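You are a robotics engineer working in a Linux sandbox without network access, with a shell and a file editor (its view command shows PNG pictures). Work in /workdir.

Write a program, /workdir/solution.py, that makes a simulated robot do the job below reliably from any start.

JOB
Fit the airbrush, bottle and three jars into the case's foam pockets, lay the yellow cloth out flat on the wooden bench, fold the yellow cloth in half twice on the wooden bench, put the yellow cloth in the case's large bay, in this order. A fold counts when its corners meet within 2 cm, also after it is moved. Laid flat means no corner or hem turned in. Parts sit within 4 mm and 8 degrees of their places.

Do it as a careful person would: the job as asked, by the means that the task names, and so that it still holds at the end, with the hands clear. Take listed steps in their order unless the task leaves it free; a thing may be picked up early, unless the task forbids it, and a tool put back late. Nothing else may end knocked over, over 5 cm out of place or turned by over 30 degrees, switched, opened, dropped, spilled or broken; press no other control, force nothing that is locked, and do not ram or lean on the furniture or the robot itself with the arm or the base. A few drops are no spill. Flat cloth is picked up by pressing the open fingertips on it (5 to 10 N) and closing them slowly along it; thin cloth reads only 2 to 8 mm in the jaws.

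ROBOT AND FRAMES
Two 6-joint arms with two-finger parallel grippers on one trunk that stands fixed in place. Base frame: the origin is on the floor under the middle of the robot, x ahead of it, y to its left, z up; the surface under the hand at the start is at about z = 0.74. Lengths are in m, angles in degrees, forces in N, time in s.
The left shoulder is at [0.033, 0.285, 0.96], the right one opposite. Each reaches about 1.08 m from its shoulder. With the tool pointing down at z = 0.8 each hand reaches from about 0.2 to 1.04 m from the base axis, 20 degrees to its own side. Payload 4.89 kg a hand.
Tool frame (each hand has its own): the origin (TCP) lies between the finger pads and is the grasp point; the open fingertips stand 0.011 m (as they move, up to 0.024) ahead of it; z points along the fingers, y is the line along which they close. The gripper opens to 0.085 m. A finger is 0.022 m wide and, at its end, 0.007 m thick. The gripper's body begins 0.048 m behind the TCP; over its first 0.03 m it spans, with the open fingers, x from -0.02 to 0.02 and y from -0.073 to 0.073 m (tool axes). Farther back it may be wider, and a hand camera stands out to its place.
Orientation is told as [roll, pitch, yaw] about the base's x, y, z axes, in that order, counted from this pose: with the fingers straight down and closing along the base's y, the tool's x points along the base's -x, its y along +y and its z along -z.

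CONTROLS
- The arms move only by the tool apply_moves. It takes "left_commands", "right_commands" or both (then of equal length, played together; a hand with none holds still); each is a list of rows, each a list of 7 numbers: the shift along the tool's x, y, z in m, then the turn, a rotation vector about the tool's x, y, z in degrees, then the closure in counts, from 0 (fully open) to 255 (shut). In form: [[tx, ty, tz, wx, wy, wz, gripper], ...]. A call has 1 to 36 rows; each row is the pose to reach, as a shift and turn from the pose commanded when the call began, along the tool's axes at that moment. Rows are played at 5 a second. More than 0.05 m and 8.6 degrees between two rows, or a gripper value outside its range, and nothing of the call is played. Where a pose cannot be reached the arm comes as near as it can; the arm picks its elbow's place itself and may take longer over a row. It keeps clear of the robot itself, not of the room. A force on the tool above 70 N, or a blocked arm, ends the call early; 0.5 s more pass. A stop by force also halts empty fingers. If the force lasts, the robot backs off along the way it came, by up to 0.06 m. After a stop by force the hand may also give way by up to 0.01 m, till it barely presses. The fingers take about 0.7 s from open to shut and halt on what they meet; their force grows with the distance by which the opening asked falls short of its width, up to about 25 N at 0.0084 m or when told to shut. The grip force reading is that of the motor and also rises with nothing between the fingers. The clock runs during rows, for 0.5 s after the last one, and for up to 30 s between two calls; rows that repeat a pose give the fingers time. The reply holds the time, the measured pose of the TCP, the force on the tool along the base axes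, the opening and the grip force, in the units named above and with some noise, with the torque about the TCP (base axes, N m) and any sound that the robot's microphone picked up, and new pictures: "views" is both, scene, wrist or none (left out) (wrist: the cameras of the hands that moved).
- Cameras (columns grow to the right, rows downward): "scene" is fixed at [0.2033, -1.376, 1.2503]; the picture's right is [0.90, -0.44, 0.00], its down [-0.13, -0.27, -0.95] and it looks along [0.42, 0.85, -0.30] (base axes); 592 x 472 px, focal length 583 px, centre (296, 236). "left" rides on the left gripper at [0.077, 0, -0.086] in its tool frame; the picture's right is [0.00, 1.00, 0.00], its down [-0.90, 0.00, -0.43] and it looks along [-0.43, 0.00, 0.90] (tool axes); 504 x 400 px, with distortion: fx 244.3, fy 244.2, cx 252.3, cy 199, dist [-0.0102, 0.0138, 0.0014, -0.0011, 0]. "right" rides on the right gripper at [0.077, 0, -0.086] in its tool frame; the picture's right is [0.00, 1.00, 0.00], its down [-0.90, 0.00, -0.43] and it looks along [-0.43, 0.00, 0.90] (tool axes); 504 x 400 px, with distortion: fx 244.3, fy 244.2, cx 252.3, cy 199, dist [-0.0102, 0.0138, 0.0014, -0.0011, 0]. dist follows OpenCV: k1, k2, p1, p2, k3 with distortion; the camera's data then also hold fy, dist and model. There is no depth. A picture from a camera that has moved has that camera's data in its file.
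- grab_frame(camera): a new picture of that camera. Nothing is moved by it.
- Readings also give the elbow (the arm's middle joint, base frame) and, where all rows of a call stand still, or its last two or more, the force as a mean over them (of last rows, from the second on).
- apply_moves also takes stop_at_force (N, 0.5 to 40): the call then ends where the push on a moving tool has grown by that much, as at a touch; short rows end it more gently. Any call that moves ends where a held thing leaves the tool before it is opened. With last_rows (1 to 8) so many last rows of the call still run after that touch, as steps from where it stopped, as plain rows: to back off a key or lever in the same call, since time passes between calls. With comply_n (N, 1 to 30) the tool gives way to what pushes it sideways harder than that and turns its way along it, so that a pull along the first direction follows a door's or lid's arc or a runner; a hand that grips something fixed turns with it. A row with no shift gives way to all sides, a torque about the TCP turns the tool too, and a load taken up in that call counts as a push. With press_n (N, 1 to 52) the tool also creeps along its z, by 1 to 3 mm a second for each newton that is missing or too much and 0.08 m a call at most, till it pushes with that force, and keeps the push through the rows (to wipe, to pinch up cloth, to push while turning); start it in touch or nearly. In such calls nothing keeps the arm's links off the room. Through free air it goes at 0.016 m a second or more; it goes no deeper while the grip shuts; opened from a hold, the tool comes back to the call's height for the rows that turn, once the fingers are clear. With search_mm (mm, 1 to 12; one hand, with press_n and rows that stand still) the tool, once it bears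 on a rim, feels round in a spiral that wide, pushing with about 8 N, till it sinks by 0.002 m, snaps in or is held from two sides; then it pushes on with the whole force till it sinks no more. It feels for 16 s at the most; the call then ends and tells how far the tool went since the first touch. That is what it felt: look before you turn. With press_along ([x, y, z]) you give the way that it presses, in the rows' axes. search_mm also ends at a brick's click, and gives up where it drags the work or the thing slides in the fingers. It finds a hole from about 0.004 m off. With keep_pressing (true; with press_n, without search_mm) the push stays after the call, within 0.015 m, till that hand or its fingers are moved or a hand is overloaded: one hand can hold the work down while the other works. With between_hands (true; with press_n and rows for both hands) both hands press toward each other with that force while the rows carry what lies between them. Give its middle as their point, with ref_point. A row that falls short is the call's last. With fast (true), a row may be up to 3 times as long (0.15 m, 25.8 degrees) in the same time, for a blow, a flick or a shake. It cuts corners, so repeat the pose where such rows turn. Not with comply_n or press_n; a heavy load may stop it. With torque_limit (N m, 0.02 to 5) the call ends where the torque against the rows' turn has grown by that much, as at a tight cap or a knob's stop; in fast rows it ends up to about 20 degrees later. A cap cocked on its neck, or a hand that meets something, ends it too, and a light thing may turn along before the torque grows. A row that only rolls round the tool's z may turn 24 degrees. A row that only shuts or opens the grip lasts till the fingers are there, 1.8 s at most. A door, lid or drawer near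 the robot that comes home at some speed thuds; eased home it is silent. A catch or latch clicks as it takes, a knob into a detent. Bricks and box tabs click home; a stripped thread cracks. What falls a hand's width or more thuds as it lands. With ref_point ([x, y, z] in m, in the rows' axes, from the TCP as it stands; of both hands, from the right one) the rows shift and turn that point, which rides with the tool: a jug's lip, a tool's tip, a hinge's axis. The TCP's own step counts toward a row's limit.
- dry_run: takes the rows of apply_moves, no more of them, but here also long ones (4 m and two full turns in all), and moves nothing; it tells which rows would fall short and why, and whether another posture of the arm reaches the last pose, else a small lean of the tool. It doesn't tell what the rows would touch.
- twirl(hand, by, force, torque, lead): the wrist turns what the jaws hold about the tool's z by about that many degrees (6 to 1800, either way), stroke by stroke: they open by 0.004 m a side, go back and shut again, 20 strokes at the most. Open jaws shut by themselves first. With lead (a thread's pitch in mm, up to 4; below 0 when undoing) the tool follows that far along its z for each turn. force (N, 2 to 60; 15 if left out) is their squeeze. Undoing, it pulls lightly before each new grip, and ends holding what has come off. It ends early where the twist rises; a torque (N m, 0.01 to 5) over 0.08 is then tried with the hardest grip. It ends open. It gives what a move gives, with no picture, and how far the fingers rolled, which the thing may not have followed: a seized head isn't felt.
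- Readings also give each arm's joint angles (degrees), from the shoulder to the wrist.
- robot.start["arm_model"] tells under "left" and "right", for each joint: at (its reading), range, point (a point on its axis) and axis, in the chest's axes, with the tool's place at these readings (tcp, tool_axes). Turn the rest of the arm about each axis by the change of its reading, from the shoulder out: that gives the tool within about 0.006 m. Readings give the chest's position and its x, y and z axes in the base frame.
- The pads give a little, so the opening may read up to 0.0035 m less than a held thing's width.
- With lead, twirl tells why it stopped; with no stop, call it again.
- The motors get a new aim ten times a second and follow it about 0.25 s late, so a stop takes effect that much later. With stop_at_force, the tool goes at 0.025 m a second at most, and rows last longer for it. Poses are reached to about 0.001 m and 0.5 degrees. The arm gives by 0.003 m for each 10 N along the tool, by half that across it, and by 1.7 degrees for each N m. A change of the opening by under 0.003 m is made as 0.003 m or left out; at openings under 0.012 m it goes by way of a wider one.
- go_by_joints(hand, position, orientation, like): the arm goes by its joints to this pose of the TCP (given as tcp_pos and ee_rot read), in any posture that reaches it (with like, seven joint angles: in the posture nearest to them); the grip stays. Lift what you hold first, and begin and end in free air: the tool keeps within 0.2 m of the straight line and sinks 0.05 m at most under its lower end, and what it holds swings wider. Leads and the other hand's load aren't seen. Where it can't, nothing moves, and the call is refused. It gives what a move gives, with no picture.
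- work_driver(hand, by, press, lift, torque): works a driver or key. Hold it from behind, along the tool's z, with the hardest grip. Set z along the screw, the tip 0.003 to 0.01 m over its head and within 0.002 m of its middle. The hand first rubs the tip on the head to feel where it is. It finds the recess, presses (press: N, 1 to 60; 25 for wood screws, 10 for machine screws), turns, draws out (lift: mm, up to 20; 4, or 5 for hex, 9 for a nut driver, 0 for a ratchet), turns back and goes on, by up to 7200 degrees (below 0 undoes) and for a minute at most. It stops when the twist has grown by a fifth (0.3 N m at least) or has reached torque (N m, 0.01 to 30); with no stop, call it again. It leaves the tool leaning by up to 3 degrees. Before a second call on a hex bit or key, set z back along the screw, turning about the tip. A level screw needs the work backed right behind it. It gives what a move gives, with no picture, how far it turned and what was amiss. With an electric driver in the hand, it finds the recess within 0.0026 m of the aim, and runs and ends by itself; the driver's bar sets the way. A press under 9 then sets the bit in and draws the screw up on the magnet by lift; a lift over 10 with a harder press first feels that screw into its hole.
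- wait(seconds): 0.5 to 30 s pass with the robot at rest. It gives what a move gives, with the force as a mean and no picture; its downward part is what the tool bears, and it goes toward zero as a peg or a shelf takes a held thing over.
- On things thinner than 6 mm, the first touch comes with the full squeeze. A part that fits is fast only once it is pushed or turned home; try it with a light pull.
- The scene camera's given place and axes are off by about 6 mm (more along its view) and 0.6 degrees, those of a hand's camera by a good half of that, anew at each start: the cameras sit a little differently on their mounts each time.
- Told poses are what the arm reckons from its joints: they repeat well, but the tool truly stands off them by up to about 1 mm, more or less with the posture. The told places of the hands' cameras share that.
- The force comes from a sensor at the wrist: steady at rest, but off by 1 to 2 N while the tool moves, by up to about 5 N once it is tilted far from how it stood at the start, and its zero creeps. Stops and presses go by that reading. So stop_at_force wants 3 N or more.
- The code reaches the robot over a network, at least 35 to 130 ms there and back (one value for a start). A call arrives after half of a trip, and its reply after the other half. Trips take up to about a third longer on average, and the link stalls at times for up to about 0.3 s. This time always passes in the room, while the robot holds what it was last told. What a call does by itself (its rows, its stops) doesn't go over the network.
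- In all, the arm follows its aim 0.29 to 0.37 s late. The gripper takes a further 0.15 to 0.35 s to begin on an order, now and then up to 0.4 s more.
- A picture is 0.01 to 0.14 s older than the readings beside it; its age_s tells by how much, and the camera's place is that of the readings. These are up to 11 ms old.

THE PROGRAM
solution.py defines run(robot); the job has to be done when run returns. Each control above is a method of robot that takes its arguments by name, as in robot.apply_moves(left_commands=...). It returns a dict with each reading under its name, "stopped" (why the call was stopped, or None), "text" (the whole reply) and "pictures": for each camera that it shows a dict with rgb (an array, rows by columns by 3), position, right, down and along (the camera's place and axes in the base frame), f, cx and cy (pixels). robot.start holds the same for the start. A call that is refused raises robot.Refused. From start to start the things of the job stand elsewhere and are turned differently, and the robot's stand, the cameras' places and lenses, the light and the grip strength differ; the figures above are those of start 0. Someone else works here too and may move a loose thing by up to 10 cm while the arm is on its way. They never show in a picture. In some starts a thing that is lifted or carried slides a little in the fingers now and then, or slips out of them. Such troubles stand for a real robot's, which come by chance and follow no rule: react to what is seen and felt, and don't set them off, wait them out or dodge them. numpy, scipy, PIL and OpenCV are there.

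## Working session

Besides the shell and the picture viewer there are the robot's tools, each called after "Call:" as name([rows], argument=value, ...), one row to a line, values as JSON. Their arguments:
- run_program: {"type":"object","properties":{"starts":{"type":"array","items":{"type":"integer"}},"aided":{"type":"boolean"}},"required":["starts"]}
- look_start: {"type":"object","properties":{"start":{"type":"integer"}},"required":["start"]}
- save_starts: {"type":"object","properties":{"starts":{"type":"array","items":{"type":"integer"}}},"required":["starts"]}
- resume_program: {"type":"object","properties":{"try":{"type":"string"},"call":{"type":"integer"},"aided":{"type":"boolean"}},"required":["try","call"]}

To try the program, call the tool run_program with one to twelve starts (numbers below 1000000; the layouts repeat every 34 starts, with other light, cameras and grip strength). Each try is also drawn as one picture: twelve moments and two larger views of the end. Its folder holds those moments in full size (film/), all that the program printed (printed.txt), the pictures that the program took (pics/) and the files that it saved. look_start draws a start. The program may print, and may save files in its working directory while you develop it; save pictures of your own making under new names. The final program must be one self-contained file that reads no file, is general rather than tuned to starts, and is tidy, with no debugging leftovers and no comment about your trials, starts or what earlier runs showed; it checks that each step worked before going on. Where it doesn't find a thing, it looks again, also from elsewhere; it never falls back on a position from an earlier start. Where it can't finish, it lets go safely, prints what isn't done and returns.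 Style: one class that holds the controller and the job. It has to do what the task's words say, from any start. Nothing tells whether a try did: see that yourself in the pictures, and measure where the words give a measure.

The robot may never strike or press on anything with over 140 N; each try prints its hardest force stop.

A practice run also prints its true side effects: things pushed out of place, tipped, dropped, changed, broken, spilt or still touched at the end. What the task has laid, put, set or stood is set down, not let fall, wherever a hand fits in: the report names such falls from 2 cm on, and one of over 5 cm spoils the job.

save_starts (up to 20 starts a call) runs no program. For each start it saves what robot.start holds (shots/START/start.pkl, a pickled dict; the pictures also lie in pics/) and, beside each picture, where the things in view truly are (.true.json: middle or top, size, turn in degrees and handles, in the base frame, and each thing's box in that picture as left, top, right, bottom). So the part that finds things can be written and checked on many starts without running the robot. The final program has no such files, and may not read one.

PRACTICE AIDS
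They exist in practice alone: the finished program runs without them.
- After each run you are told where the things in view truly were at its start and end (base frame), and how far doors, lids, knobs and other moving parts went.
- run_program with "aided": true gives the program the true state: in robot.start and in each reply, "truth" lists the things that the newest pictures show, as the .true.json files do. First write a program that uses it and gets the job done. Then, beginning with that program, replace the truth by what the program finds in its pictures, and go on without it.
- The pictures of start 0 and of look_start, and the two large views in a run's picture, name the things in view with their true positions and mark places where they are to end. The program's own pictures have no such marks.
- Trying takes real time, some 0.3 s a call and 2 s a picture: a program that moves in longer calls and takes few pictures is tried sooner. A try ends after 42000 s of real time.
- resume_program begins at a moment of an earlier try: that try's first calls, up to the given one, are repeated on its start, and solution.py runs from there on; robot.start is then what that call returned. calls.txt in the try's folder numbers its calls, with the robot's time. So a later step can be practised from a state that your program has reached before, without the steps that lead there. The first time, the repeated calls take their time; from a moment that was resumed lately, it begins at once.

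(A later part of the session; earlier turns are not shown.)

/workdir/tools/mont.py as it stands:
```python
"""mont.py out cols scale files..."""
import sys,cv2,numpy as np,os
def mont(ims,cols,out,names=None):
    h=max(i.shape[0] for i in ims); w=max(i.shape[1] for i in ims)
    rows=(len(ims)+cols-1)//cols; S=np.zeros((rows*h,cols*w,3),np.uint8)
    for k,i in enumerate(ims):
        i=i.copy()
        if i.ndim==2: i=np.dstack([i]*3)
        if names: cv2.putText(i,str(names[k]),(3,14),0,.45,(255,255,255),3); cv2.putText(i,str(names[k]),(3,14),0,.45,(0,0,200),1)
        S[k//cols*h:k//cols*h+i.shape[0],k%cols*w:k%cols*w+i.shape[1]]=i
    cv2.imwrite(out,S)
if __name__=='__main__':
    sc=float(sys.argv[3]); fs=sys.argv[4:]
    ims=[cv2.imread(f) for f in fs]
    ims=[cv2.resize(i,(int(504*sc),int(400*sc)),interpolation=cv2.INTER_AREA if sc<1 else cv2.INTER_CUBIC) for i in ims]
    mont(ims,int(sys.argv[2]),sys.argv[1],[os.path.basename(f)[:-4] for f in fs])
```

```bash
cd /workdir; cat src/dev.py exp/c8.py exp/r4.py; cat tools/build.py
```

```text
import pickle, time, sys, os, json
LOG = open('dev.txt', 'w', buffering=1)
PK = open('log2.pkl', 'wb')
_print = print
def say(*a): _print(*a, file=LOG)
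def print(*a, **k): say('PRINT', *a); _print(*a, **k)
np.set_printoptions(precision=4, suppress=True, linewidth=200)
mm = lambda v: np.round(1000 * np.asarray(v, float), 1)
class Tap:
    def __init__(s, robot, job): s.r, s.j, s.start, s.Refused, s.n = robot, job, robot.start, robot.Refused, 0; s.spent = {}
    def __getattr__(s, name):
        f = getattr(s.r, name)
        def g(**k):
            s.n += 1; t = time.time()
            if t - s.j.t0 > s.j.limit: raise SystemError('real time is up')
            out = f(**k); s.spent[name] = s.spent.get(name, 0) + time.time() - t
            if name == 'grab_frame': s.j.frame = out
            return out
        return g
class Dev(Job):
    def __init__(s, robot):
        s.log = []; s.t0 = time.time(); s.limit = 1800
        super().__init__(Tap(robot, s))
        s.T = robot.start.get('truth')
    def look(s, camera, tag=''):
        v = super().look(camera)
        s.T = s.frame.get('truth', s.T)
        v.index = len(s.log); tag = tag or ' '.join(sys._getframe(k).f_code.co_name for k in (1, 2, 3) if sys._getframe(k).f_code.co_name[0] != '<')
        tag = tag.replace('look ', '')
        pic = {k: x for k, x in s.frame['pictures'][camera].items() if k != 'rgb'}
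        e = dict(cam=camera, tag=tag, pic=pic, truth=s.frame.get('truth'), mount=s.mount[camera], wood=s.wood.get(camera), call=s.robot.n,
                 reading={k: x for k, x in s.reading.items() if k not in ('pictures', 'text', 'arm_model', 'truth')})
        s.log.append(tag); pickle.dump(e, PK); PK.flush()
        say('  look', v.index, camera, tag, 'call', s.robot.n)
        return v
    def play(s, poses, closures=None, **o):
        lee = s.leeway(poses)
        ok = super().play(poses, closures, **o)
        r = s.reading
        say('   [%d %.0f/%.0f]' % (s.robot.n, r['clock'], time.time() - s.t0), ' | '.join(f"{h[0]} {r[h+'_tcp_pos']} {r[h+'_ee_rot']} w={r[h+'_gripper_width']} F={r[h+'_ft_force']}" + (f" T={r[h+'_torque']}" if 'press_n' in o else '') for h in poses), sys._getframe(1).f_code.co_name, sys._getframe(2).f_code.co_name, 'lee %.3f' % lee, (r['stopped'] or '')[:70],
              *[l[:200] for l in r['text'].split('\n') if 'out of reach' in l or 'sound' in l or 'heard' in l or 'search' in l])
        return ok
    def true(s, name):
        return [o for o in (s.T or []) if o['name'] == name]
    def versus(s, part):
        T = s.true({'jar': 'mixing jar', 'bottle': 'cleaner bottle', 'airbrush': 'airbrush'}[part.kind.name]); m = middle_of(part)
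        txt = f'{part.kind.name} {getattr(part,"score",0):.2f} at {m.round(3)} tilt {degrees_between(part.R[:,2],UP):.0f}'
        if T:
            o = min(T, key=lambda o: norm(m - o['centre'])); txt += f' err {mm(m - o["centre"])} true tilt {o["tilt"]}'
        return txt
    def inspect(s, point):
        f = super().inspect(point); say('INSPECT', point.round(3), [s.versus(p) for p in f]); return f
    def search_parts(s, n):
        super().search_parts(n); say('SEARCH', n, [s.versus(p) for p in s.parts])
    def note_case(s, views, guess, *tries):
        ok = super().note_case(views, guess, *tries); T = s.true('airbrush case')
        say('CASE', ok, *([s.case[0], heading(s.case[1][:, 0])] if ok else []), *([mm(s.case[0][:2] - T[0]['centre'][:2]), round(wrap(heading(s.case[1][:, 0]) - T[0]['yaw']), 1)] if T and ok else [])); return ok
    def take(s, part, grip):
        say('TAKE', s.versus(part), grip.hand, 'slant', grip.slant, 'gap %.3f' % grip.gap); super().take(part, grip); say('TOOK', s.opening(grip.hand))
    def lower(s, hand, pose):
        d = super().lower(hand, pose); say('LOWER', mm(d), s.force(hand)); return d
    def misfit(s, index, views):
        part = super().misfit(index, views); say('SITS', index, part and s.versus(part)); return part
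    def stands_empty(s, index, views):
        e = super().stands_empty(index, views)
        if e: say('EMPTY', index)
        return e
    def corners(s):
        c = s.true('yellow cloth')
        return np.array(c[0]['own_corners']) if c and 'own_corners' in c[0] else None
    def state(s):
        """true measures: sides, diagonals, pair gaps, spread"""
        C = s.corners()
        if C is None: return None
        d = lambda i, k: norm(C[i] - C[k]); sides = np.array([d(i, (i + 1) % 4) for i in range(4)]); diag = np.array([d(0, 2), d(1, 3)])
        pairs = min(sides[[0, 2]], sides[[1, 3]], key=max)
        return Record(C=C, sides=sides, diag=diag, pairs=pairs, spread=max(*sides, *diag), open=s.true('yellow cloth')[0].get('lies_open'))
    def tell(s, tag):
        t = s.state()
        if t: say('TRUE', tag, 'open', t.open, 'sides', mm(t.sides).round(), 'diag', mm(t.diag).round(), 'z', mm(t.C[:, 2] - .74).round(), 'spread %.0f' % (1000 * t.spread), *([mm(t.C - [*t.C.mean(0)[:2], .74]).round().astype(int).tolist()] if t.spread < .08 else []))
    def near(s, hands):
        C = s.corners()
        if C is None: return ''
        out = []
        for h in hands:
            p, R = s.pose(h); k = int(np.linalg.norm(C - p, axis=1).argmin()); out.append(f'{h[0]} c{k} {mm((C[k] - p) @ R).round()} w={mm(s.opening(h))}')
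        return ' | '.join(out)
    def see_cloth(s, *a, **k):
        sh = super().see_cloth(*a, **k); b = bounds(sh)
        say('SHAPE', len(s.log) - 1, 'area %.2f sure %.2f' % (sh.area / CLOTH_SIDE ** 2, sh.sure.mean()), 'size', mm(b.size), 'ex %.1f lack %.1f' % (1000 * b.excess, 1000 * b.lack), 'blunt', mm(b.blunt),
            'tips', [(round(t.angle), round(1000 * t.flaw)) for t in tips(sh)])
        say('FREE %.0f' % (1000 * s.free(sh.rim).min())); s.tell('seen'); return sh
    def find_tip(s, holder):
        t = super().find_tip(holder); C = s.corners(); p, R = s.pose(holder)
        say('TIP', holder, 'len %.3f miss %.3f' % (t.length, t.miss), 'grip', mm(t.grip).round(), 'along %.0f' % heading(t.along), *(['true', mm((C[C[:, 2].argmin()] - p) @ R).round(), s.near([holder])] if C is not None else [])); return t
    def take_tip(s, holder, tip):
        ok = super().take_tip(holder, tip); say('TOOKTIP', ok, [mm(s.opening(h)) for h in HANDS]); return ok
    def stretch(s):
        super().stretch(); say('STRETCH %.3f' % s.span())
    def pinch(s, grips, opening, force=8):
        ok = super().pinch(grips, opening, force); s.look(list(grips)[-1], 'pinched')
        say('PINCH', sys._getframe(1).f_code.co_name, ok, [(h[0], mm(g[0][:2]).round().tolist(), round(heading(g[1][:, 1]))) for h, g in grips.items()], s.near(grips) or ['w=%.1f' % mm(s.opening(h)) for h in grips]); return ok
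    def scoop(s, stands, out, layers):
        ok = super().scoop(stands, out, layers); w = ['w=%.1f' % mm(s.opening(h)) for h in stands]
        for h in stands: s.look(h, 'scooped'); s.rel('scooped', h)
        say('PINCH', 'scoop', ok, [(h[0], mm(g[0][:2]).round().tolist()) for h, g in stands.items()], 'out %.0f' % heading(out), *w); return ok
    def rel(s, tag, hand):
        C = s.corners(); p, R = s.pose(hand)
        if C is not None: say('REL', tag, hand, 'w', mm(s.opening(hand)), mm((C - p) @ R).round().tolist(), 'spread %.0f' % (1000 * s.state().spread))
    def pat(s, place, out, slide):
        h = min(HANDS, key=lambda hand: norm(s.pose(hand)[0] - place)); s.rise(HANDS); s.look(h, 'released'); s.tell('released'); super().pat(place, out, slide)
    def plan_stow(s, box, spines):
        plan = super().plan_stow(box, spines)
        if sys._getframe(1).f_code.co_name == 'stow': say('STOW', plan and (list(plan.stands), 'way %.0f out %.0f' % (heading(plan.way), heading(plan.out))))
        return plan
    def drag(s, lay):
        say('DRAG', sys._getframe(1).f_code.co_name, list(lay.hold), 'end', lay.end[:2], 'out %.0f swing %.0f lean %d gap %.3f' % (lay.out, lay.swing, lay.lean, getattr(lay, 'gap', 0)))
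        s.why = sys._getframe(1).f_code.co_name; super().drag(lay)
        if s.why != 'open_out': s.look(list(lay.hold)[0], 'dragged'); s.tell('dragged')
    def carry_to(s, goals):
        ok = super().carry_to(goals)
        if sys._getframe(1).f_code.co_name == 'drag' and s.why == 'fold_once': s.look('scene', 'hanging'); s.tell('hanging')
        return ok
    def land(s, hands, back=0.0):
        super().land(hands, back); s.look(hands[0], 'landed')
    def smooth_out(s, out):
        say('SMOOTH outer_only False'); super().smooth_out(out)
    def tug(s, side, *a):
        m = s.cloth_at; ok = super().tug(side, *a); say('TUG', ok, 'way %.0f led %.0f fault %.0f by %.0f' % (heading(-side.inward), heading(s.led), 1000 * side.fault, 1000 * norm(s.cloth_at - m)), 'place' * bool(a)); return ok
    def draw_flat(s, shape):
        ok = super().draw_flat(shape); d = ok and s.drawn[-1]
        say('DRAW', ok, *(['way %.0f led %.0f' % (heading(d.way), heading(s.led)), 'aside', mm(d.aside @ np.cross(UP, d.way)), 'by', [round(1000 * norm(e.shift)) for e in d.ends], 'F', [s.force(h)[2] for h in HANDS]] if ok else [])); return ok
    def spread(s, corners, shape, depth, *a):
        say('SIDES', [(round(heading(-x.inward)), round(1000 * x.fault)) for x in s.best_sides(shape)], 'try', round(heading(corners['left'].p + corners['right'].p - 2 * shape.middle)), 'lengthwise' * any(a))
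        return super().spread(corners, shape, depth, *a)
    def push(s, name, away):
        m = s.boxes[name].middle; super().push(name, away); say('PUSH', name, mm(s.boxes[name].middle - m))
    def cloth(s, cam='scene', tag=''):
        s.look(cam, tag); c = s.true('yellow cloth')[0]
        say('CLOTH', tag, {k: c[k] for k in c if k not in ('name', 'box', 'corners')})
        return np.array(c['own_corners'])
    def save(s):
        say('TIME', round(time.time() - s.t0), {k: round(v) for k, v in s.robot.spent.items()}, 'cpu', round(time.process_time()), 'pictures', len(s.log))
        import resource; say('MEM', resource.getrusage(0).ru_maxrss // 1000)


def run(robot):
    j = Dev(robot)
    try:
        experiment(j)
    except Exception as e:
        import traceback; say(traceback.format_exc()); print('ERR', repr(e)[:120])
    finally:
        j.save()

import traceback
_neat = neat
def neat(shape, folds, slack):
    seen, t = _neat(shape, folds, slack), JOB.state()
    good = bool(t) and [np.abs(t.sides - .33).max() < .009 and np.abs(t.diag - .4667).max() < .016, t.pairs.max() < .02, t.spread < .025][folds]
    say('NEAT', folds, round(slack, 2), 'seen', seen, 'true', good)
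    return seen
def experiment(j):
    global JOB; JOB = j; j.limit = 8400
    j.calibrate()
    try: j.pack()
    except Trouble as t:
        print('pack failed', t); j.put_down()
        for k, part in enumerate(j.parts): j.boxes[f'part{k}'] = part_box(part)
    print('packed', round(j.reading['clock']), round(time.time() - j.t0))
    for k in range(3):
        try:
            if k == 0: j.make_room()
            j.put_cloth_away(); break
        except (SystemError, Trouble): raise
        except Exception: say(traceback.format_exc()); print('bug'); j.put_down()
    t = j.state(); print('stowed', round(j.reading['clock']), round(time.time() - j.t0), t and mm(t.spread))
    try: j.check_all()
    except Trouble as t: print('check', t)
    j.put_down(); j.travel(j.others_parked({}), brisk=True)

def restore(j, run='025_start41'):
    f = open(f'/workdir/runs/{run}/log2.pkl', 'rb'); L = []
    try:
        while 1: L.append(pickle.load(f))
    except EOFError: pass
    T = {}
    for e in L[:89]:
        if e['wood'] is not None: j.wood[e['cam']] = e['wood']; j.mount[e['cam']] = e['mount']
        T.update({o['name']: o for o in e['truth'] or []})
    b = T['wooden bench']['top']; j.bench = Record(near=b[0] - .395, far=b[0] + .395, left=b[1] + .595, right=b[1] - .595)
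    o = T['airbrush case']; j.case = at_height(o['centre'], .74), turn(UP, o['yaw']); j.boxes = {'case': box_at(j.case[0], o['yaw'], CASE_SIZE, .74 + CASE_SIZE[2])}
    o = T['airbrush board']; j.boxes['board'] = box_at(o['centre'], o['yaw'], BOARD_SIZE, .748); j.boxes['shirt'] = box_at([b[0] + .11, b[1] + .387], 0, [.25, .26], .792, .1)
    j.packed = set(range(5)); j.note_packed(); j.cloth_at = at_height(T['yellow cloth']['centre'], .74); j.why = 'fold'; j.T = list(T.values())
def peek(j, point, course, hand='right', high=.085):
    best = None
    for swing, pitch, far in itertools.product((0, -15, 15, -30, -45), (-45, -35), (.3, .34)):
        R = tool(0, pitch, course + swing); p = at_height(point, .74 + high) - far * toward(course + swing) - R @ CAMERA_PLACE
        if j.room(hand, p, R) > .008: best = p, R; break
    j.holding = hand; j.travel({hand: best}, brisk=True, opening=FULL_OPENING)
def snap(j, tag, cam='right'):
    j.look(cam, tag); C = j.corners()
    if C is not None: print(tag, '%.0f' % (1000 * j.state().spread), mm(C - [*C.mean(0)[:2], .74]).round().astype(int).tolist() if j.state().spread < .09 else '', C.mean(0)[:2].round(3))
def strip(j):
    C = j.corners(); k = np.argsort(C[:, 0]); a = unit((C[k[2:]].mean(0) - C[k[:2]].mean(0)) * [1, 1, 0]); b = np.cross(UP, a); b *= np.sign(b @ (j.cloth_at - C.mean(0)))
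    return at_height(C.mean(0), 0) + .083 * b, a, b
def seen(j, tag, folds=0):
    sh = j.see_cloth(.3 if folds == 2 else .41); b = bounds(sh); t = j.state()
    print(tag, '#%d %.2f' % (len(j.log) - 1, sh.area / CLOTH_SIDE ** 2), mm(b.size).round(), 'ex %.0f lack %.0f blunt %.0f' % (1000 * b.excess, 1000 * b.lack, 1000 * b.blunt.max()), neat(sh, folds, 1), mm(t.sides).round(), mm(t.diag).round(), 'free %.0f' % (1000 * j.free(sh.rim).min()))
    return sh
_drag = Dev.drag
def drag(s, lay): s.lay = lay; _drag(s, lay)
Dev.drag = drag
def where(j):
    print('  at', mm((j.corners() - j.lay.end) @ turn(UP, j.lay.out)).round().astype(int).tolist(), j.lay.out, j.lay.lean)
def unfold(j):
    S, a, b = strip(j); sh = seen(j, 'strip'); side = max(sides(sh), key=lambda x: x.inward @ b)
    print(any(j.spread(c, sh, .27) for c in j.shared_out(side.ends))); sh = seen(j, 'unfolded'); where(j); return sh
def relay(j, sh, cross=False):
    print(j.lay_again(sh, .1, cross)); sh = seen(j, 'relaid'); where(j); return sh
def flat(j, sh, n=2, **k):
    for _ in range(n):
        if neat(sh, 0, 1) and bounds(sh).size.min() > .328: break
        if not j.draw_flat(sh, **k): print('no draw'); break
        say('DRAWN'); sh = seen(j, 'drawn'); where(j)
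    return sh
def finish(j):
    S, a, b = strip(j); sp = j.fold_again(seen(j, 'strip', 1), [b]); sh = seen(j, 'folded', 2); print('spread', mm(j.state().spread))
    j.stow(sh, sp); sh = seen(j, 'stowed', 2); print('spread', mm(j.state().spread), j.in_bay(sh), mm((bounds(sh).middle - j.case[0]) @ j.case[1] - BAY_MIDDLE))
def experiment(j):
    q = open('/workdir/exp/queue.txt').read().strip().split('\n'); open('/workdir/exp/queue.txt', 'w').write('\n'.join(q[1:]))
    j.limit = 2500; restore(j); print(q[0]); j.look('left', 'start'); exec(q[0], globals(), dict(j=j)); print('real', round(time.time() - j.t0))
"""build.py [experiment]: joins src into solution.py"""
import glob,sys
def source(): return ''.join(open(f).read() for f in sorted(glob.glob('/workdir/src/[0-9]*.py')))
if __name__=='__main__':
    s=source()
    if len(sys.argv)>1: s+=open('/workdir/src/dev.py').read()+open(f'/workdir/exp/{sys.argv[1]}.py').read()
    else: s+='\ndef run(robot):\n    Job(robot).run()\n'
    compile(s,'solution.py','exec'); open('/workdir/solution.py','w').write(s)
```

```bash
cd /workdir; cat tools/t_zoom.py; cat tools/folds.py; cat tools/lib.py | head -60; cat exp/r3.py
```

```text
"""t_zoom.py RUN:START:i,j,.. : crops round the cloth's true corners (env H half size px, N, S)"""
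exec(open('/workdir/tools/lib.py').read())
H=int(os.environ.get('H',70)); N=int(os.environ.get('N',6)); S=int(os.environ.get('S',260)); ims=[]
for arg in sys.argv[1:]:
    run,st,ks=arg.split(':'); L=log(f'{run}_start{st}')
    for k in map(int,ks.split(',')):
        e=L[k]; v=as_view(e['pic']); c=true(e,'yellow cloth'); C=np.array(c[0]['own_corners']) if c else None
        at=(C.mean(0) if not os.environ.get('MID') else c[0]['centre']) if c else None
        q=project(v,at) if c else np.array([252,200]); x,y=int(np.clip(q[0],H,v.rgb.shape[1]-H)),int(np.clip(q[1],H,v.rgb.shape[0]-H))
        im=np.ascontiguousarray(gamma(cv2.resize(bgr(v)[y-H:y+H,x-H:x+H],(S,S),interpolation=cv2.INTER_CUBIC),1.25))
        if c and not os.environ.get('CLEAN'):
            for n,p in enumerate((project(v,C)-[x-H,y-H]+.5)*S/2/H): cv2.circle(im,tuple(map(int,p)),2,[(0,0,255),(255,0,0),(0,160,0),(255,0,255)][n],-1)
        cv2.putText(im,f'{st}:{k} {e["tag"][:9]}',(2,12),0,.45,(0,0,255),1); ims.append(im)
ims+=[np.zeros_like(ims[0])]*(-len(ims)%N)
cv2.imwrite('/workdir/v/a.png',np.vstack([np.hstack(ims[k:k+N]) for k in range(0,len(ims),N)]))
"""folds.py RUN: true errors along the folding steps"""
import sys,re,glob
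run=sys.argv[1]
nums=lambda s:[round(float(x)) for x in re.findall(r'-?\d+\.?\d*',s)]
for d in [f'runs/{run}_start{s}' for s in sys.argv[2:]] or sorted(glob.glob(f'runs/{run}_start*')):
    L=open(d+'/dev.txt').read().split('\n'); print('==',d[-7:]); on=False; k=0
    for i,l in enumerate(L):
        w=l.split()
        if l.startswith('SHAPE'): k=w[1]; sh=l
        if l.startswith('TRUE'): t=l
        if l.startswith('NEAT') and (w[1]!='0' or w[4]=='True'):
            s=nums(re.search(r'sides \[(.*?)\]',t)[1])
            print(f' #{k} N{w[1]}{w[4][0]}',nums(re.search(r'size \[(.*?)\]',sh)[1]),'ex',nums(re.search(r'ex (.*?) blunt',sh)[1]),'sides',s,'z',nums(re.search(r' z \[(.*?)\]',t)[1]),t.split('spread')[1] if w[1]=='2' else '')
        if l.startswith('PINCH scoop'): print('   scoop',w[2],w[-1])
        if l.startswith('TRUE released'): print('   released',l.split('spread')[1])
import pickle,json,sys,glob,os
sys.path.insert(0,'/workdir/tools')
from mont import mont
import build
exec(build.source())
class Pic(dict):
    def __missing__(s,k):
        if k!='rgb': raise KeyError(k)
        return np.ascontiguousarray(cv2.imread(s['file'])[...,::-1])
def log(run):
    d=f'/workdir/runs/{run}'
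    if os.path.exists(d+'/log.pkl'): return woods(pickle.load(open(d+'/log.pkl','rb')))
    f=open(d+'/log2.pkl','rb'); L=[]
    try:
        while 1: L.append(pickle.load(f))
    except EOFError: pass
    files=sorted((x for x in glob.glob(d+'/pics/*.png') if not os.path.basename(x).startswith('000_')),key=lambda x:int(os.path.basename(x).split('_')[0]))
    if not glob.glob(d+'/pics/000_*'): files=files[len(files)-len(L):]
    for e,x in zip(L,files): e['pic']=Pic(e['pic'],file=x); assert e['cam'] in os.path.basename(x)
    L=L[:len(files)]
    W={e['cam']:e['wood'] for e in L if e['wood'] is not None}
    for e in L:
        if e['wood'] is None: e['wood']=W.get(e['cam'])
    return L
def bgr(v,sc=1):
    im=np.ascontiguousarray(v.rgb[...,::-1]); return im if sc==1 else cv2.resize(im,None,fx=sc,fy=sc,interpolation=cv2.INTER_AREA if sc<1 else cv2.INTER_CUBIC)
def true(e,name): return [o for o in (e['truth'] or []) if o['name']==name]
def corners_on(e,sc=1):
    v=as_view(e['pic']); im=bgr(v,sc); c=true(e,'yellow cloth')
    if c:
        for k,p in enumerate(project(v,c[0]['own_corners'])*sc):
            cv2.circle(im,tuple(map(int,p)),4,(0,0,255),1); cv2.putText(im,str(k),(int(p[0])+5,int(p[1])),0,.4,(255,0,0),1)
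    return im
def topview(e,mid,half=.22,res=.001,z=.742,mark=True):
    v=as_view(e['pic']); n=int(2*half/res); u=(np.arange(n)-n/2)*res
    P=np.stack(np.broadcast_arrays(mid[0]-u[:,None],mid[1]-u[None,:],z),-1); px=project(v,P).astype(np.float32)
    im=cv2.remap(bgr(v),px[...,0],px[...,1],cv2.INTER_CUBIC); c=true(e,'yellow cloth')
    if c and mark:
        for k,p in enumerate(c[0]['own_corners']):
            q=(int(n/2-(p[1]-mid[1])/res),int(n/2-(p[0]-mid[0])/res)); cv2.circle(im,q,3,(0,0,255),1); cv2.putText(im,f'{k}:{round((p[2]-.74)*1000)}',(q[0]+4,q[1]-3),0,.35,(255,0,0),1)
    return im
def cloth_top(e,half=.22,res=.0012): return topview(e,true(e,'yellow cloth')[0]['centre'],half,res)
def rect(v,mid,yaw,hx,hy,res,z):
    """top view in a frame: x right, y up"""
    x=np.arange(-hx,hx,res); y=np.arange(hy,-hy,-res); X,Y=np.meshgrid(x,y)
    P=at_height(mid,z)+X[...,None]*toward(yaw)+Y[...,None]*toward(yaw+90); px=project(v,P).astype(np.float32)
    return cv2.remap(bgr(v),px[...,0],px[...,1],cv2.INTER_CUBIC)
def gamma(im,g=.6): return (255*(im/255.)**g).astype(np.uint8)

def rpose(r,h): return np.array(r[h+'_tcp_pos']),tool(*r[h+'_ee_rot'])
def mounts(s):
    f=f'/workdir/v/mount{s}.pkl'
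    if not os.path.exists(f):
        st=pickle.load(open(f'/workdir/shots/{s}/start.pkl','rb')); M={'scene':np.zeros(6)}
        for h in HANDS:
            v=in_tool_axes(as_view(st['pictures'][h]),rpose(st,h)); V=[v]
            if s<12: V+=[Record(**{**vars(v),'rgb':e['pic']['rgb']}) for e in log(f'009_start{s}') if e['cam']==h and e['tag']=='survey']
            M[h],q=mount_error(V); M[h+'q']=q
        pickle.dump(M,open(f,'wb'))
    return pickle.load(open(f,'rb'))

def restore(j, run='025_start41'):
    f = open(f'/workdir/runs/{run}/log2.pkl', 'rb'); L = []
    try:
        while 1: L.append(pickle.load(f))
    except EOFError: pass
    T = {}
    for e in L[:89]:
        if e['wood'] is not None: j.wood[e['cam']] = e['wood']; j.mount[e['cam']] = e['mount']
        T.update({o['name']: o for o in e['truth'] or []})
    b = T['wooden bench']['top']; j.bench = Record(near=b[0] - .395, far=b[0] + .395, left=b[1] + .595, right=b[1] - .595)
    o = T['airbrush case']; j.case = at_height(o['centre'], .74), turn(UP, o['yaw']); j.boxes = {'case': box_at(j.case[0], o['yaw'], CASE_SIZE, .74 + CASE_SIZE[2])}
    o = T['airbrush board']; j.boxes['board'] = box_at(o['centre'], o['yaw'], BOARD_SIZE, .748); j.boxes['shirt'] = box_at([b[0] + .11, b[1] + .387], 0, [.25, .26], .792, .1)
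    j.packed = set(range(5)); j.note_packed(); j.cloth_at = at_height(T['yellow cloth']['centre'], .74); j.why = 'fold'; j.T = list(T.values())
def peek(j, point, course, hand='right', high=.085):
    best = None
    for swing, pitch, far in itertools.product((0, -15, 15, -30, -45), (-45, -35), (.3, .34)):
        R = tool(0, pitch, course + swing); p = at_height(point, .74 + high) - far * toward(course + swing) - R @ CAMERA_PLACE
        if j.room(hand, p, R) > .008: best = p, R; break
    j.holding = hand; j.travel({hand: best}, brisk=True, opening=FULL_OPENING)
def snap(j, tag, cam='right'):
    j.look(cam, tag); C = j.corners()
    if C is not None: print(tag, '%.0f' % (1000 * j.state().spread), mm(C - [*C.mean(0)[:2], .74]).round().astype(int).tolist() if j.state().spread < .09 else '', C.mean(0)[:2].round(3))
def strip(j):
    C = j.corners(); k = np.argsort(C[:, 0]); a = unit((C[k[2:]].mean(0) - C[k[:2]].mean(0)) * [1, 1, 0]); b = np.cross(UP, a); b *= np.sign(b @ (j.cloth_at - C.mean(0)))
    return at_height(C.mean(0), 0) + .083 * b, a, b
def roomy(j, hand, cands):
    return max(cands, key=lambda rows: j.leeway({hand: rows}))
def scoop1(j, hand, pin, out, layers, k=0):
    st = j.stands({hand: pin}, out, layers.opening)[k]; Job.scoop(j, st, out, layers); print('w', mm(j.opening(hand))); return st
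def withdraw(j, st, way, lean, w=.024, fwd=.075, h=.011, end=0):
    hand = list(st)[0]
    rows = [(0, lean, w / 3), (0, lean, 2 * w / 3), (0, lean, w), (0, lean, w), (0, lean, w)] + [(t * fwd, np.interp(t, [0, .8], [lean, end]), w) for t in np.linspace(0, 1, 9)[1:]]
    j.play(per_hand([j.edge_poses(moved(st, x * way), -way, h, -l, o) for x, l, o in rows]), {hand: [j.counts(o) for x, l, o in rows]})
    j.move({hand: leaving(j.pose(hand), j.top)}, speed=.15)
def flip(j, d=.036, gap=.008, across=0, lean=40, short=.004, force=10, thick=.002, most=8, hand='left', k=0, pics=True, low=.011, arc=.6, speed=.13, skew=0, **kw):
    S, a, b = strip(j); way = -a; half = .167; j.way, j.b, j.S = way, b, S
    st = scoop1(j, hand, S + (d - half) * way + across * b, -way, Record(inset=d, opening=d + gap, thick=thick, lean=most, force=force, held=0), k)
    if pics: j.look('right', 'scooped'); j.rel('scooped', hand)
    r = half - d - short
    j.through([j.edge_poses(moved(st, (1 - np.cos(t)) * (r * way + skew / 2 * b)), way, low + arc * r * np.sin(t), np.interp(t, [0, np.pi], [-most, lean])) for t in np.linspace(0, np.pi, 7)[1:]], speed=speed)
    if pics: j.look('right', 'laid'); j.rel('laid', hand)
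    withdraw(j, moved(st, 2 * r * way + skew * b), way, lean, **kw); j.cloth_at = S + .083 * way; snap(j, 'released')
def pat(j, ins=(.047,), wide=.066, force=6, rows=6, hand='left', tag='patted'):
    way, b = j.way, j.b; C = j.corners(); low = C[np.argsort(C[:, 2])[:2]].mean(0) * [1, 1, 0]
    for i in ins:
        p = low + i * b - .008 * way
        R = j.grip_choices({hand: (p, b)}, wide)[0][hand][1]; z = j.ground(p) + finger_reach(wide) + .005
        j.come({hand: (at_height(p - .027 * way, z + .03), R)}, wide)
        j.move({hand: [(at_height(p - .025 * way, z + .02), R), (at_height(p, z + .002), R)]}, speed=.04)
        j.play({hand: [j.pose(hand)] * rows}, press_n=force); j.shift([hand], .05 * UP, speed=.08)
    snap(j, tag)
def stow(j, side='spine', grip='scoop', d=.04, gap=.012, thick=.003, most=7, force=10, lean=10, hand='right', front=.024, over=.005, wide=.03, across=0, pics=True, op=.05, low=.02, back=.085, rel='open', straight=False, pats=(), past=.006, drop=.034):
    j.holding = None; j.rise(HANDS); j.travel({'left': j.park('left'), 'right': (np.array([.5, -.1, .95]), tool(yaw=40))}, brisk=True)
    bx = bounds(Job.see_cloth(j, .28, 1)); mid = bx.middle; way, half = nearest_side(bx, {'spine': -j.way, 'hem': j.way, 'side': -j.b, 'fold': j.b}[side]); depth = 2 * half - d
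    aside = nearest_side(bx, j.way if side in ('side', 'fold') else -j.b)[0]
    print('packet', mm(bx.size).round(), 'ex', mm(bx.excess), 'lack', mm(bx.lack))
    layers = Record(inset=d, opening=d + gap, thick=thick, lean=most, force=force, held=0)
    bay = j.case[0] + j.case[1] @ BAY_MIDDLE; high = .06 + depth + .04; found = []
    up = [(-.3 * depth, .7 * depth), (-.7 * depth, depth), (-.7 * depth, high)] if not straight else [(0, .7 * depth), (0, high)]
    down = [(-depth - back, high, 0), (-depth - back, depth + .035, 0), (-depth - back + .035, depth + over, 0), (-depth, depth - .012, 0), (past, drop, lean), (0, low, lean)]
    pin = mid + (half - d) * way + across * aside
    sts = j.stands({hand: pin}, way, layers.opening) if grip == 'scoop' else j.grip_choices({hand: (pin, aside)}, op)
    for quarter in (0, 2):
        swing = wrap(heading(j.case[1][:, 0]) + 90 * quarter - heading(way)); frame = turn(UP, swing); out = frame @ way
        end = bay + (BAY_SIZE[0] / 2 - front - d) * out + frame @ (across * aside)
        for st in sts:
            peel = [j.edge_poses(moved(st, x * way), way, z, 0) for x, z in up]
            lay = [{hand: on_edge(end + x * out + z * UP, frame @ st[hand][1], out, l)} for x, z, l in down]
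            room = j.leeway(per_hand([j.others_parked(q) for q in peel + lay]))
            if room > .003: found.append((abs(swing), st, peel, lay, out, end, frame))
    _, st, peel, lay, out, end, frame = min(found, key=lambda e: e[0])
    if grip == 'scoop': Job.scoop(j, st, way, layers)
    else: Job.pinch(j, st, op, force)
    print('w', mm(j.opening(hand))); snap(j, 'scooped', hand)
    j.through(peel, speed=.12)
    if pics: snap(j, 'hanging', 'scene')
    j.through(lay[:2], speed=.13, turn_speed=30); j.through(lay[2:-1], speed=.1); j.through(lay[-1:], speed=.05)
    snap(j, 'laid', hand)
    if rel == 'open': j.jaws([hand], wide, rows=3); j.move({hand: leaving(j.pose(hand), j.top)}, speed=.12)
    if rel == 'rear':
        e = {hand: (end, frame @ st[hand][1])}; rows = [(lean * (1 - t), wide * t) for t in (.15, .3, .5, .75, 1, 1, 1)]
        j.play(per_hand([j.edge_poses(e, out, low + (o + .007) * np.sin(np.radians(l)) * .5, l, o) for l, o in rows]), {hand: [j.counts(o) for l, o in rows]}); j.move({hand: leaving(j.pose(hand), j.top)}, speed=.12)
    if rel == 'pin': j.press([hand], 4); j.rub({hand: wide / 2 * out}, (0, wide), 4, 6); j.rise([hand])
    if rel == 'unpinch': j.press([hand], 5); j.rub({hand: 0.0}, (0.0, op), 5, 4); j.rise([hand])
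    if rel == 'withdraw': withdraw(j, {hand: (end, frame @ st[hand][1])}, out, lean, w=wide, fwd=d + front - .016, h=low + .004)
    tell = lambda tag: (j.look(hand, tag), print(tag, '%.0f' % (1000 * j.state().spread), mm((j.corners() - [*(end + d * out + frame @ aside * (half - across))[:2], .744]) @ np.c_[out, frame @ aside, UP]).round().astype(int).tolist()))
    tell('let go')
    for back_, slide in pats:
        p = end + (d - back_) * out + frame @ aside * (half - across - .047); R = j.grip_choices({hand: (p, frame @ aside)}, .066, .009)[0][hand][1]; z = .744 + finger_reach(.066) + .005
        j.come({hand: (at_height(p - slide * out, z + .03), R)}, .066)
        j.move({hand: [(at_height(p - slide * out, z + .02), R), (at_height(p, z + .002), R)]}, speed=.04)
        j.play({hand: [j.pose(hand)] * 6}, press_n=6); j.shift([hand], .05 * UP, speed=.08); tell('patted')
    j.cloth_at = at_height(bay, .74)
    sh = Job.see_cloth(j, .28, 1); bx = bounds(sh); C = j.corners()
    print('stowed %.0f' % (1000 * j.state().spread), mm(bx.size).round(), 'ex', mm(bx.excess), 'lack', mm(bx.lack), j.in_bay(sh), mm((bx.middle - bay) @ j.case[1])[:2])
SIDE = dict(side='side', d=.064, gap=.01, thick=.0033, force=11, across=.035, front=.024, pics=False)
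REAR = dict(SIDE, lean=0, low=.007, wide=.07, rel='rear', pats=[(.022, .004)])
PIN = dict(SIDE, lean=0, low=.008, wide=.07, rel='pin', pats=[(.026, .004)])
def side_on(j, point, hand='right'):
    for swing, far, pitch, high in itertools.product((0, 15, 30, 45), (.17, .2, .24), (-55, -45, -35), (.04, .07)):
        R = tool(0, pitch, swing); p = at_height(point, .74 + high) - far * toward(swing) - R @ CAMERA_PLACE
        if j.side_room(hand, p, R) > .0: break
    print('cam', far, swing, pitch, high); j.holding = hand; j.travel({hand: (p, R)}, brisk=True, opening=FULL_OPENING)
def study(j, d=.064, gap=.01, thick=.0033, most=7, force=11, across=.035, hand='left', k=1):
    j.holding = None; j.rise(HANDS); j.travel({'left': j.park('left'), 'right': (np.array([.5, -.1, .95]), tool(yaw=40))}, brisk=True)
    bx = bounds(Job.see_cloth(j, .28, 1)); way, half = nearest_side(bx, -j.b); aside = nearest_side(bx, j.way)[0]
    j.travel({'left': j.park('left')}, brisk=True); pin = bx.middle + (half - d) * way + across * aside; side_on(j, pin + .05 * aside + .02 * way)
    tell = lambda tag: (j.look('right', tag), print(tag, mm(j.opening(hand)), j.reading[hand + '_torque'], mm((j.corners() - [*(pin + d * way + aside * (half - across))[:2], .74]) @ np.c_[way, aside, UP]).round().astype(int).tolist()))
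    tell('before'); sts = j.stands({hand: pin}, way, d + gap); st = max(sts, key=lambda st: st[hand][1][:, 0] @ -aside)
    widths = np.interp(np.arange(12), [0, 10], [d + gap, 0]); leans = np.minimum(np.degrees(np.arcsin(thick / (widths + .007))), most)
    steps = [j.edge_poses(st, way, thick, l, w) for l, w in zip(leans, widths)]; j.touch_down(steps[0], d + gap, force); tell('pressed'); seq = steps[:1] + steps[:-1]
    for a, b in ((0, 4), (4, 7), (7, 12)):
        base = seq[max(a - 1, 0)]; ks = list(range(a, b)) + ([b - 1] if b < 12 else [])
        j.play({hand: [(steps[min(i, 10)][hand][0] + j.pose(hand)[0] - steps[max(a - 1, 0)][hand][0], steps[i][hand][1]) for i in ks]}, {hand: [j.counts(widths[i]) for i in ks]}, press_n=force); tell('w%d' % b)
    j.shift([hand], .03 * UP, speed=.06); tell('up'); j.through([j.edge_poses(st, way, .007, 0)], speed=.05); tell('down')
    j.press([hand], 4); j.rub({hand: .037 * way}, (0, .074), 4, 6); tell('opened'); j.rise([hand]); tell('left')
def experiment(j):
    q = open('/workdir/exp/queue.txt').read().strip().split('\n'); open('/workdir/exp/queue.txt', 'w').write('\n'.join(q[1:]))
    j.limit = 1500; restore(j); print(q[0]); j.look('left', 'start'); S, a, b = strip(j)
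    peek(j, S - .14 * a - .083 * b, heading(-b)); exec(q[0], globals(), dict(j=j)); print('real', round(time.time() - j.t0))
```

```bash
cd /workdir; timeout 100 python3 tools/folds.py 045 2>&1 | cut -c1-230 | head -120
```

```text
== start69
 #102 N0T [331, 333] ex [4, 7] sides [326, 332, 328, 324] z [1, 1, 12, 8] 
 #106 N1T [337, 169] ex [5, 3] sides [10, 333, 12, 329] z [1, 5, 12, 1] 
   scoop True w=6.5
   released  14 [[-8, -3, 8], [5, 2, 5], [2, 4, 4], [2, -2, 1]]
 #109 N2T [169, 171] ex [3, 2] sides [14, 3, 7, 12] z [8, 5, 4, 1]  14 [[-8, -3, 8], [4, 2, 5], [2, 4, 4], [2, -2, 1]]
   scoop True w=8.9
   released  18 [[1, 6, 22], [5, -3, 14], [-2, -2, 6], [-3, 0, 5]]
 #114 N2T [169, 166] ex [8, 10] sides [13, 8, 9, 12] z [15, 6, 5, 5]  13 [[0, 2, 15], [4, -6, 6], [3, 2, 5], [-6, 0, 5]]
== start71
 #106 N0T [334, 333] ex [2, 5] sides [333, 332, 329, 331] z [5, 1, 1, 1] 
 #110 N1T [339, 166] ex [3, 5] sides [335, 19, 333, 6] z [1, 6, 2, 1] 
   scoop True w=6.2
   released  18 [[-8, 0, 13], [6, -8, 4], [1, 8, 2], [0, 0, 18]]
 #113 N2T [168, 171] ex [4, 3] sides [18, 18, 16, 9] z [12, 3, 2, 16]  18 [[-7, 0, 12], [6, -9, 3], [1, 8, 2], [1, 1, 16]]
   scoop True w=8.6
   released  44 [[-11, -3, 14], [28, -11, 5], [-5, 9, 5], [-12, 4, 14]]
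 #118 N2T [168, 173] ex [3, 5] sides [44, 44, 10, 8] z [11, 5, 5, 13]  46 [[-12, -2, 11], [30, -12, 5], [-8, 10, 5], [-12, 6, 13]]
== start74
 #76 N0T [331, 330] ex [4, 4] sides [334, 336, 327, 331] z [1, 1, 1, 1] 
 #80 N1F [349, 161] ex [4, 16] sides [337, 31, 334, 25] z [1, 1, 1, 3] 
 #103 N0T [328, 331] ex [6, 6] sides [328, 333, 330, 324] z [1, 2, 1, 3] 
 #107 N1T [335, 168] ex [2, 3] sides [337, 4, 331, 13] z [2, 1, 2, 6] 
   scoop True w=6.7
   released  13 [[4, -6, 7], [-2, 0, 1], [-2, 4, 2], [0, 2, 4]]
 #110 N2T [166, 169] ex [3, 3] sides [10, 3, 3, 11] z [7, 1, 2, 4]  12 [[3, -7, 7], [-2, 0, 1], [-2, 3, 2], [0, 3, 4]]
   scoop True w=7.9
   released  15 [[-2, 0, 16], [2, 9, 5], [1, -6, 5], [-1, -3, 7]]
 #115 N2T [166, 169] ex [6, 6] sides [15, 20, 5, 5] z [9, 5, 5, 5]  20 [[-2, 0, 9], [8, 11, 5], [-1, -7, 5], [-4, -3, 5]]
== start76
 #114 N0T [333, 330] ex [4, 4] sides [330, 326, 325, 328] z [1, 7, 1, 13] 
 #118 N1T [338, 168] ex [12, 8] sides [332, 18, 327, 39] z [1, 1, 2, 16] 
   scoop True w=3.6
   released  68 [[2, -3, 10], [-5, 14, 1], [-24, 17, 1], [27, -28, 1]]
 #121 N2F [168, 180] ex [6, 23] sides [20, 19, 66, 32] z [5, 1, 2, 1]  66 [[3, -4, 5], [-5, 14, 1], [-24, 17, 2], [26, -26, 1]]
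 #160 N0T [331, 333] ex [6, 6] sides [331, 326, 334, 330] z [1, 1, 4, 1] 
 #164 N1T [168, 334] ex [3, 4] sides [5, 336, 5, 332] z [3, 1, 1, 1] 
   scoop True w=7.2
   released  13 [[-1, 4, 3], [3, 1, 1], [-4, -4, 11], [3, -1, 10]]
 #167 N2T [168, 164] ex [3, 5] sides [5, 12, 8, 9] z [3, 1, 10, 10]  12 [[-1, 4, 3], [3, 1, 1], [-4, -4, 10], [3, 0, 10]]
   scoop True w=7.2
   released  17 [[-2, -4, 5], [-6, 0, 5], [2, 6, 17], [6, -2, 17]]
 #172 N2T [164, 167] ex [10, 14] sides [17, 19, 6, 7] z [15, 5, 19, 18]  19 [[3, 2, 15], [-10, -1, 5], [2, 2, 19], [4, -4, 18]]
== start77
 #101 N0T [334, 334] ex [2, 3] sides [331, 336, 331, 330] z [5, 1, 1, 10] 
 #105 N1T [168, 336] ex [3, 3] sides [336, 3, 331, 12] z [1, 2, 3, 12] 
   scoop True w=6.2
   released  14 [[4, -2, 14], [-2, -1, 1], [-4, 2, 2], [2, 2, 3]]
 #108 N2T [171, 171] ex [4, 7] sides [10, 4, 6, 6] z [8, 1, 3, 4]  10 [[4, -1, 8], [-3, -2, 1], [-3, 1, 3], [2, 3, 4]]
   scoop True w=8.2
   released  21 [[-8, 1, 13], [10, -4, 5], [2, 1, 6], [-4, 1, 6]]
 #113 N2T [168, 170] ex [6, 7] sides [41, 28, 9, 10] z [20, 5, 5, 10]  41 [[-12, 0, 20], [26, -3, 5], [-2, 1, 5], [-10, 1, 10]]
== start78
 #86 N0T [334, 326] ex [6, 7] sides [323, 330, 328, 335] z [3, 1, 1, 1] 
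 #90 N1T [335, 165] ex [4, 4] sides [332, 8, 337, 10] z [6, 1, 1, 3] 
   scoop True w=4.0
   released  26 [[-5, 0, 3], [3, 10, 2], [-2, 6, 1], [3, -16, 8]]
 #93 N2T [167, 168] ex [2, 4] sides [11, 6, 20, 18] z [3, 2, 1, 7]  24 [[-5, 1, 3], [3, 9, 2], [-2, 5, 1], [3, -14, 7]]
   scoop True w=6.5
   released  23 [[-7, -1, 9], [0, 1, 7], [0, 2, 5], [8, -2, 26]]
 #98 N2T [165, 164] ex [6, 6] sides [2, 9, 18, 22] z [6, 5, 5, 20]  22 [[-7, 0, 6], [-6, 2, 5], [3, 3, 5], [9, -4, 20]]
== start80
 #94 N0T [332, 331] ex [4, 4] sides [325, 337, 329, 327] z [2, 1, 1, 1] 
 #98 N1F [344, 165] ex [8, 15] sides [338, 36, 336, 24] z [1, 3, 1, 2] 
 #121 N0T [328, 334] ex [4, 5] sides [328, 330, 327, 333] z [1, 3, 1, 1] 
 #125 N1T [340, 164] ex [3, 8] sides [335, 16, 334, 12] z [1, 2, 2, 4] 
   scoop False w=2.3
 #127 N1T [336, 165] ex [4, 9] sides [332, 16, 328, 14] z [2, 2, 2, 4] 
   scoop False w=2.3
 #129 N1T [335, 165] ex [4, 10] sides [332, 16, 328, 14] z [1, 2, 2, 3] 
   scoop True w=3.1
   released  27 [[6, 2, 20], [-4, -7, 2], [-14, 5, 2], [12, 0, 6]]
 #132 N2T [174, 173] ex [4, 7] sides [13, 16, 27, 10] z [8, 1, 2, 4]  27 [[4, 2, 8], [-3, -6, 1], [-13, 6, 2], [13, 0, 4]]
   scoop True w=6.8
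   released  22 [[2, 0, 18], [0, -2, 5], [-6, 10, 11], [4, -8, 5]]
 #137 N2F [169, 166] ex [6, 24] sides [15, 14, 19, 13] z [19, 5, 6, 7]  20 [[-2, -4, 19], [2, -2, 5], [-3, 12, 6], [3, -6, 7]]
 #161 N0T [324, 331] ex [8, 6] sides [322, 328, 332, 320] z [1, 1, 1, 10] 
 #165 N1T [169, 331] ex [3, 6] sides [7, 333, 8, 331] z [2, 2, 4, 1] 
   scoop True w=3.6
   released  109
 #168 N2T [170, 167] ex [2, 3] sides [105, 7, 7, 100] z [31, 7, 3, 1]  105
   scoop True w=6.5
   released  80
 #173 N2T [168, 168] ex [5, 5] sides [80, 8, 22, 57] z [26, 9, 8, 11]  80 [[24, -44, 26], [-18, 22, 9], [-14, 14, 8], [8, 8, 11]]
== start82
 #97 N0T [334, 329] ex [4, 8] sides [334, 322, 330, 330] z [4, 1, 1, 4] 
 #101 N1T [336, 166] ex [4, 4] sides [7, 333, 7, 336] z [4, 2, 1, 7] 
   scoop True w=7.2
   released  15 [[-5, 2, 4], [-2, -2, 2], [7, 0, 12], [0, 0, 5]]
 #104 N2T [167, 170] ex [3, 3] sides [5, 11, 8, 6] z [4, 2, 10, 5]  13 [[-5, 2, 4], [-2, -1, 2], [6, -1, 10], [0, 0, 5]]
   scoop True w=7.2
   released  30 [[-3, 9, 9], [-3, -4, 5], [9, -6, 32], [-3, 2, 12]]
 #109 N2T [166, 166] ex [7, 8] sides [19, 23, 17, 6] z [5, 5, 24, 9]  23 [[2, 8, 5], [-6, -9, 5], [5, -2, 24], [0, 4, 9]]
== start84
 #145 N0T [332, 331] ex [6, 7] sides [327, 329, 323, 323] z [22, 10, 1, 1] 
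 #146 N0T [333, 333] ex [7, 5] sides [332, 331, 331, 333] z [2, 9, 1, 1] 
 #150 N1T [336, 169] ex [4, 4] sides [320, 29, 332, 4] z [1, 1, 3, 3] 
   scoop True w=3.2
   released  49 [[-5, 10, 1], [20, -25, 25], [-11, 5, 10], [-4, 11, 3]]
 #153 N2T [173, 170] ex [2, 4] sides [44, 44, 11, 2] z [1, 24, 9, 2]  44 [[-4, 8, 1], [18, -22, 24], [-11, 6, 9], [-3, 8, 2]]
   scoop True w=7.2
   released  53 [[-1, -3, 6], [18, 18, 44], [-13, -10, 11], [-5, -4, 5]]
 #158 N2T [169, 169] ex [4, 3] sides [29, 39, 18, 9] z [5, 32, 5, 5]  39 [[4, 0, 5], [8, 9, 32], [-8, -14, 5], [-4, 4, 5]]
== start86
 #84 N0T [330, 333] ex [7, 7] sides [323, 332, 328, 332] z [1, 1, 1, 1] 
 #88 N1T [338, 168] ex [4, 5] sides [333, 6, 333, 8] z [2, 1, 2, 5] 
   scoop True w=6.0
   released  9 [[-2, -4, 1], [2, 1, 8], [0, 0, 4], [1, 2, 2]]
 #91 N2T [172, 170] ex [4, 6] sides [10, 5, 4, 7] z [1, 8, 4, 2]  10 [[-3, -4, 1], [2, 1, 8], [-1, 0, 4], [1, 2, 2]]
   scoop True w=7.5
   released  20 [[-11, 0, 5], [6, 1, 16], [3, -1, 11], [1, -1, 6]]
 #96 N2T [166, 167] ex [7, 6] sides [25, 5, 3, 21] z [5, 19, 16, 13]  25 [[-15, 1, 5], [6, 2, 19], [4, -2, 16], [4, -2, 13]]
== start89
== start91
 #94 N0T [333, 335] ex [3, 3] sides [333, 334, 334, 336] z [1, 1, 3, 5] 
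 #98 N1T [339, 168] ex [4, 3] sides [336, 4, 334, 9] z [1, 1, 3, 6] 
   scoop True w=13.3
   released  178
 #101 N2F [172, 211] ex [31, 33] sides [160, 4, 14, 176] z [1, 1, 3, 1]  176
 #138 N0T [333, 336] ex [2, 4] sides [331, 338, 331, 332] z [6, 3, 1, 1] 
```

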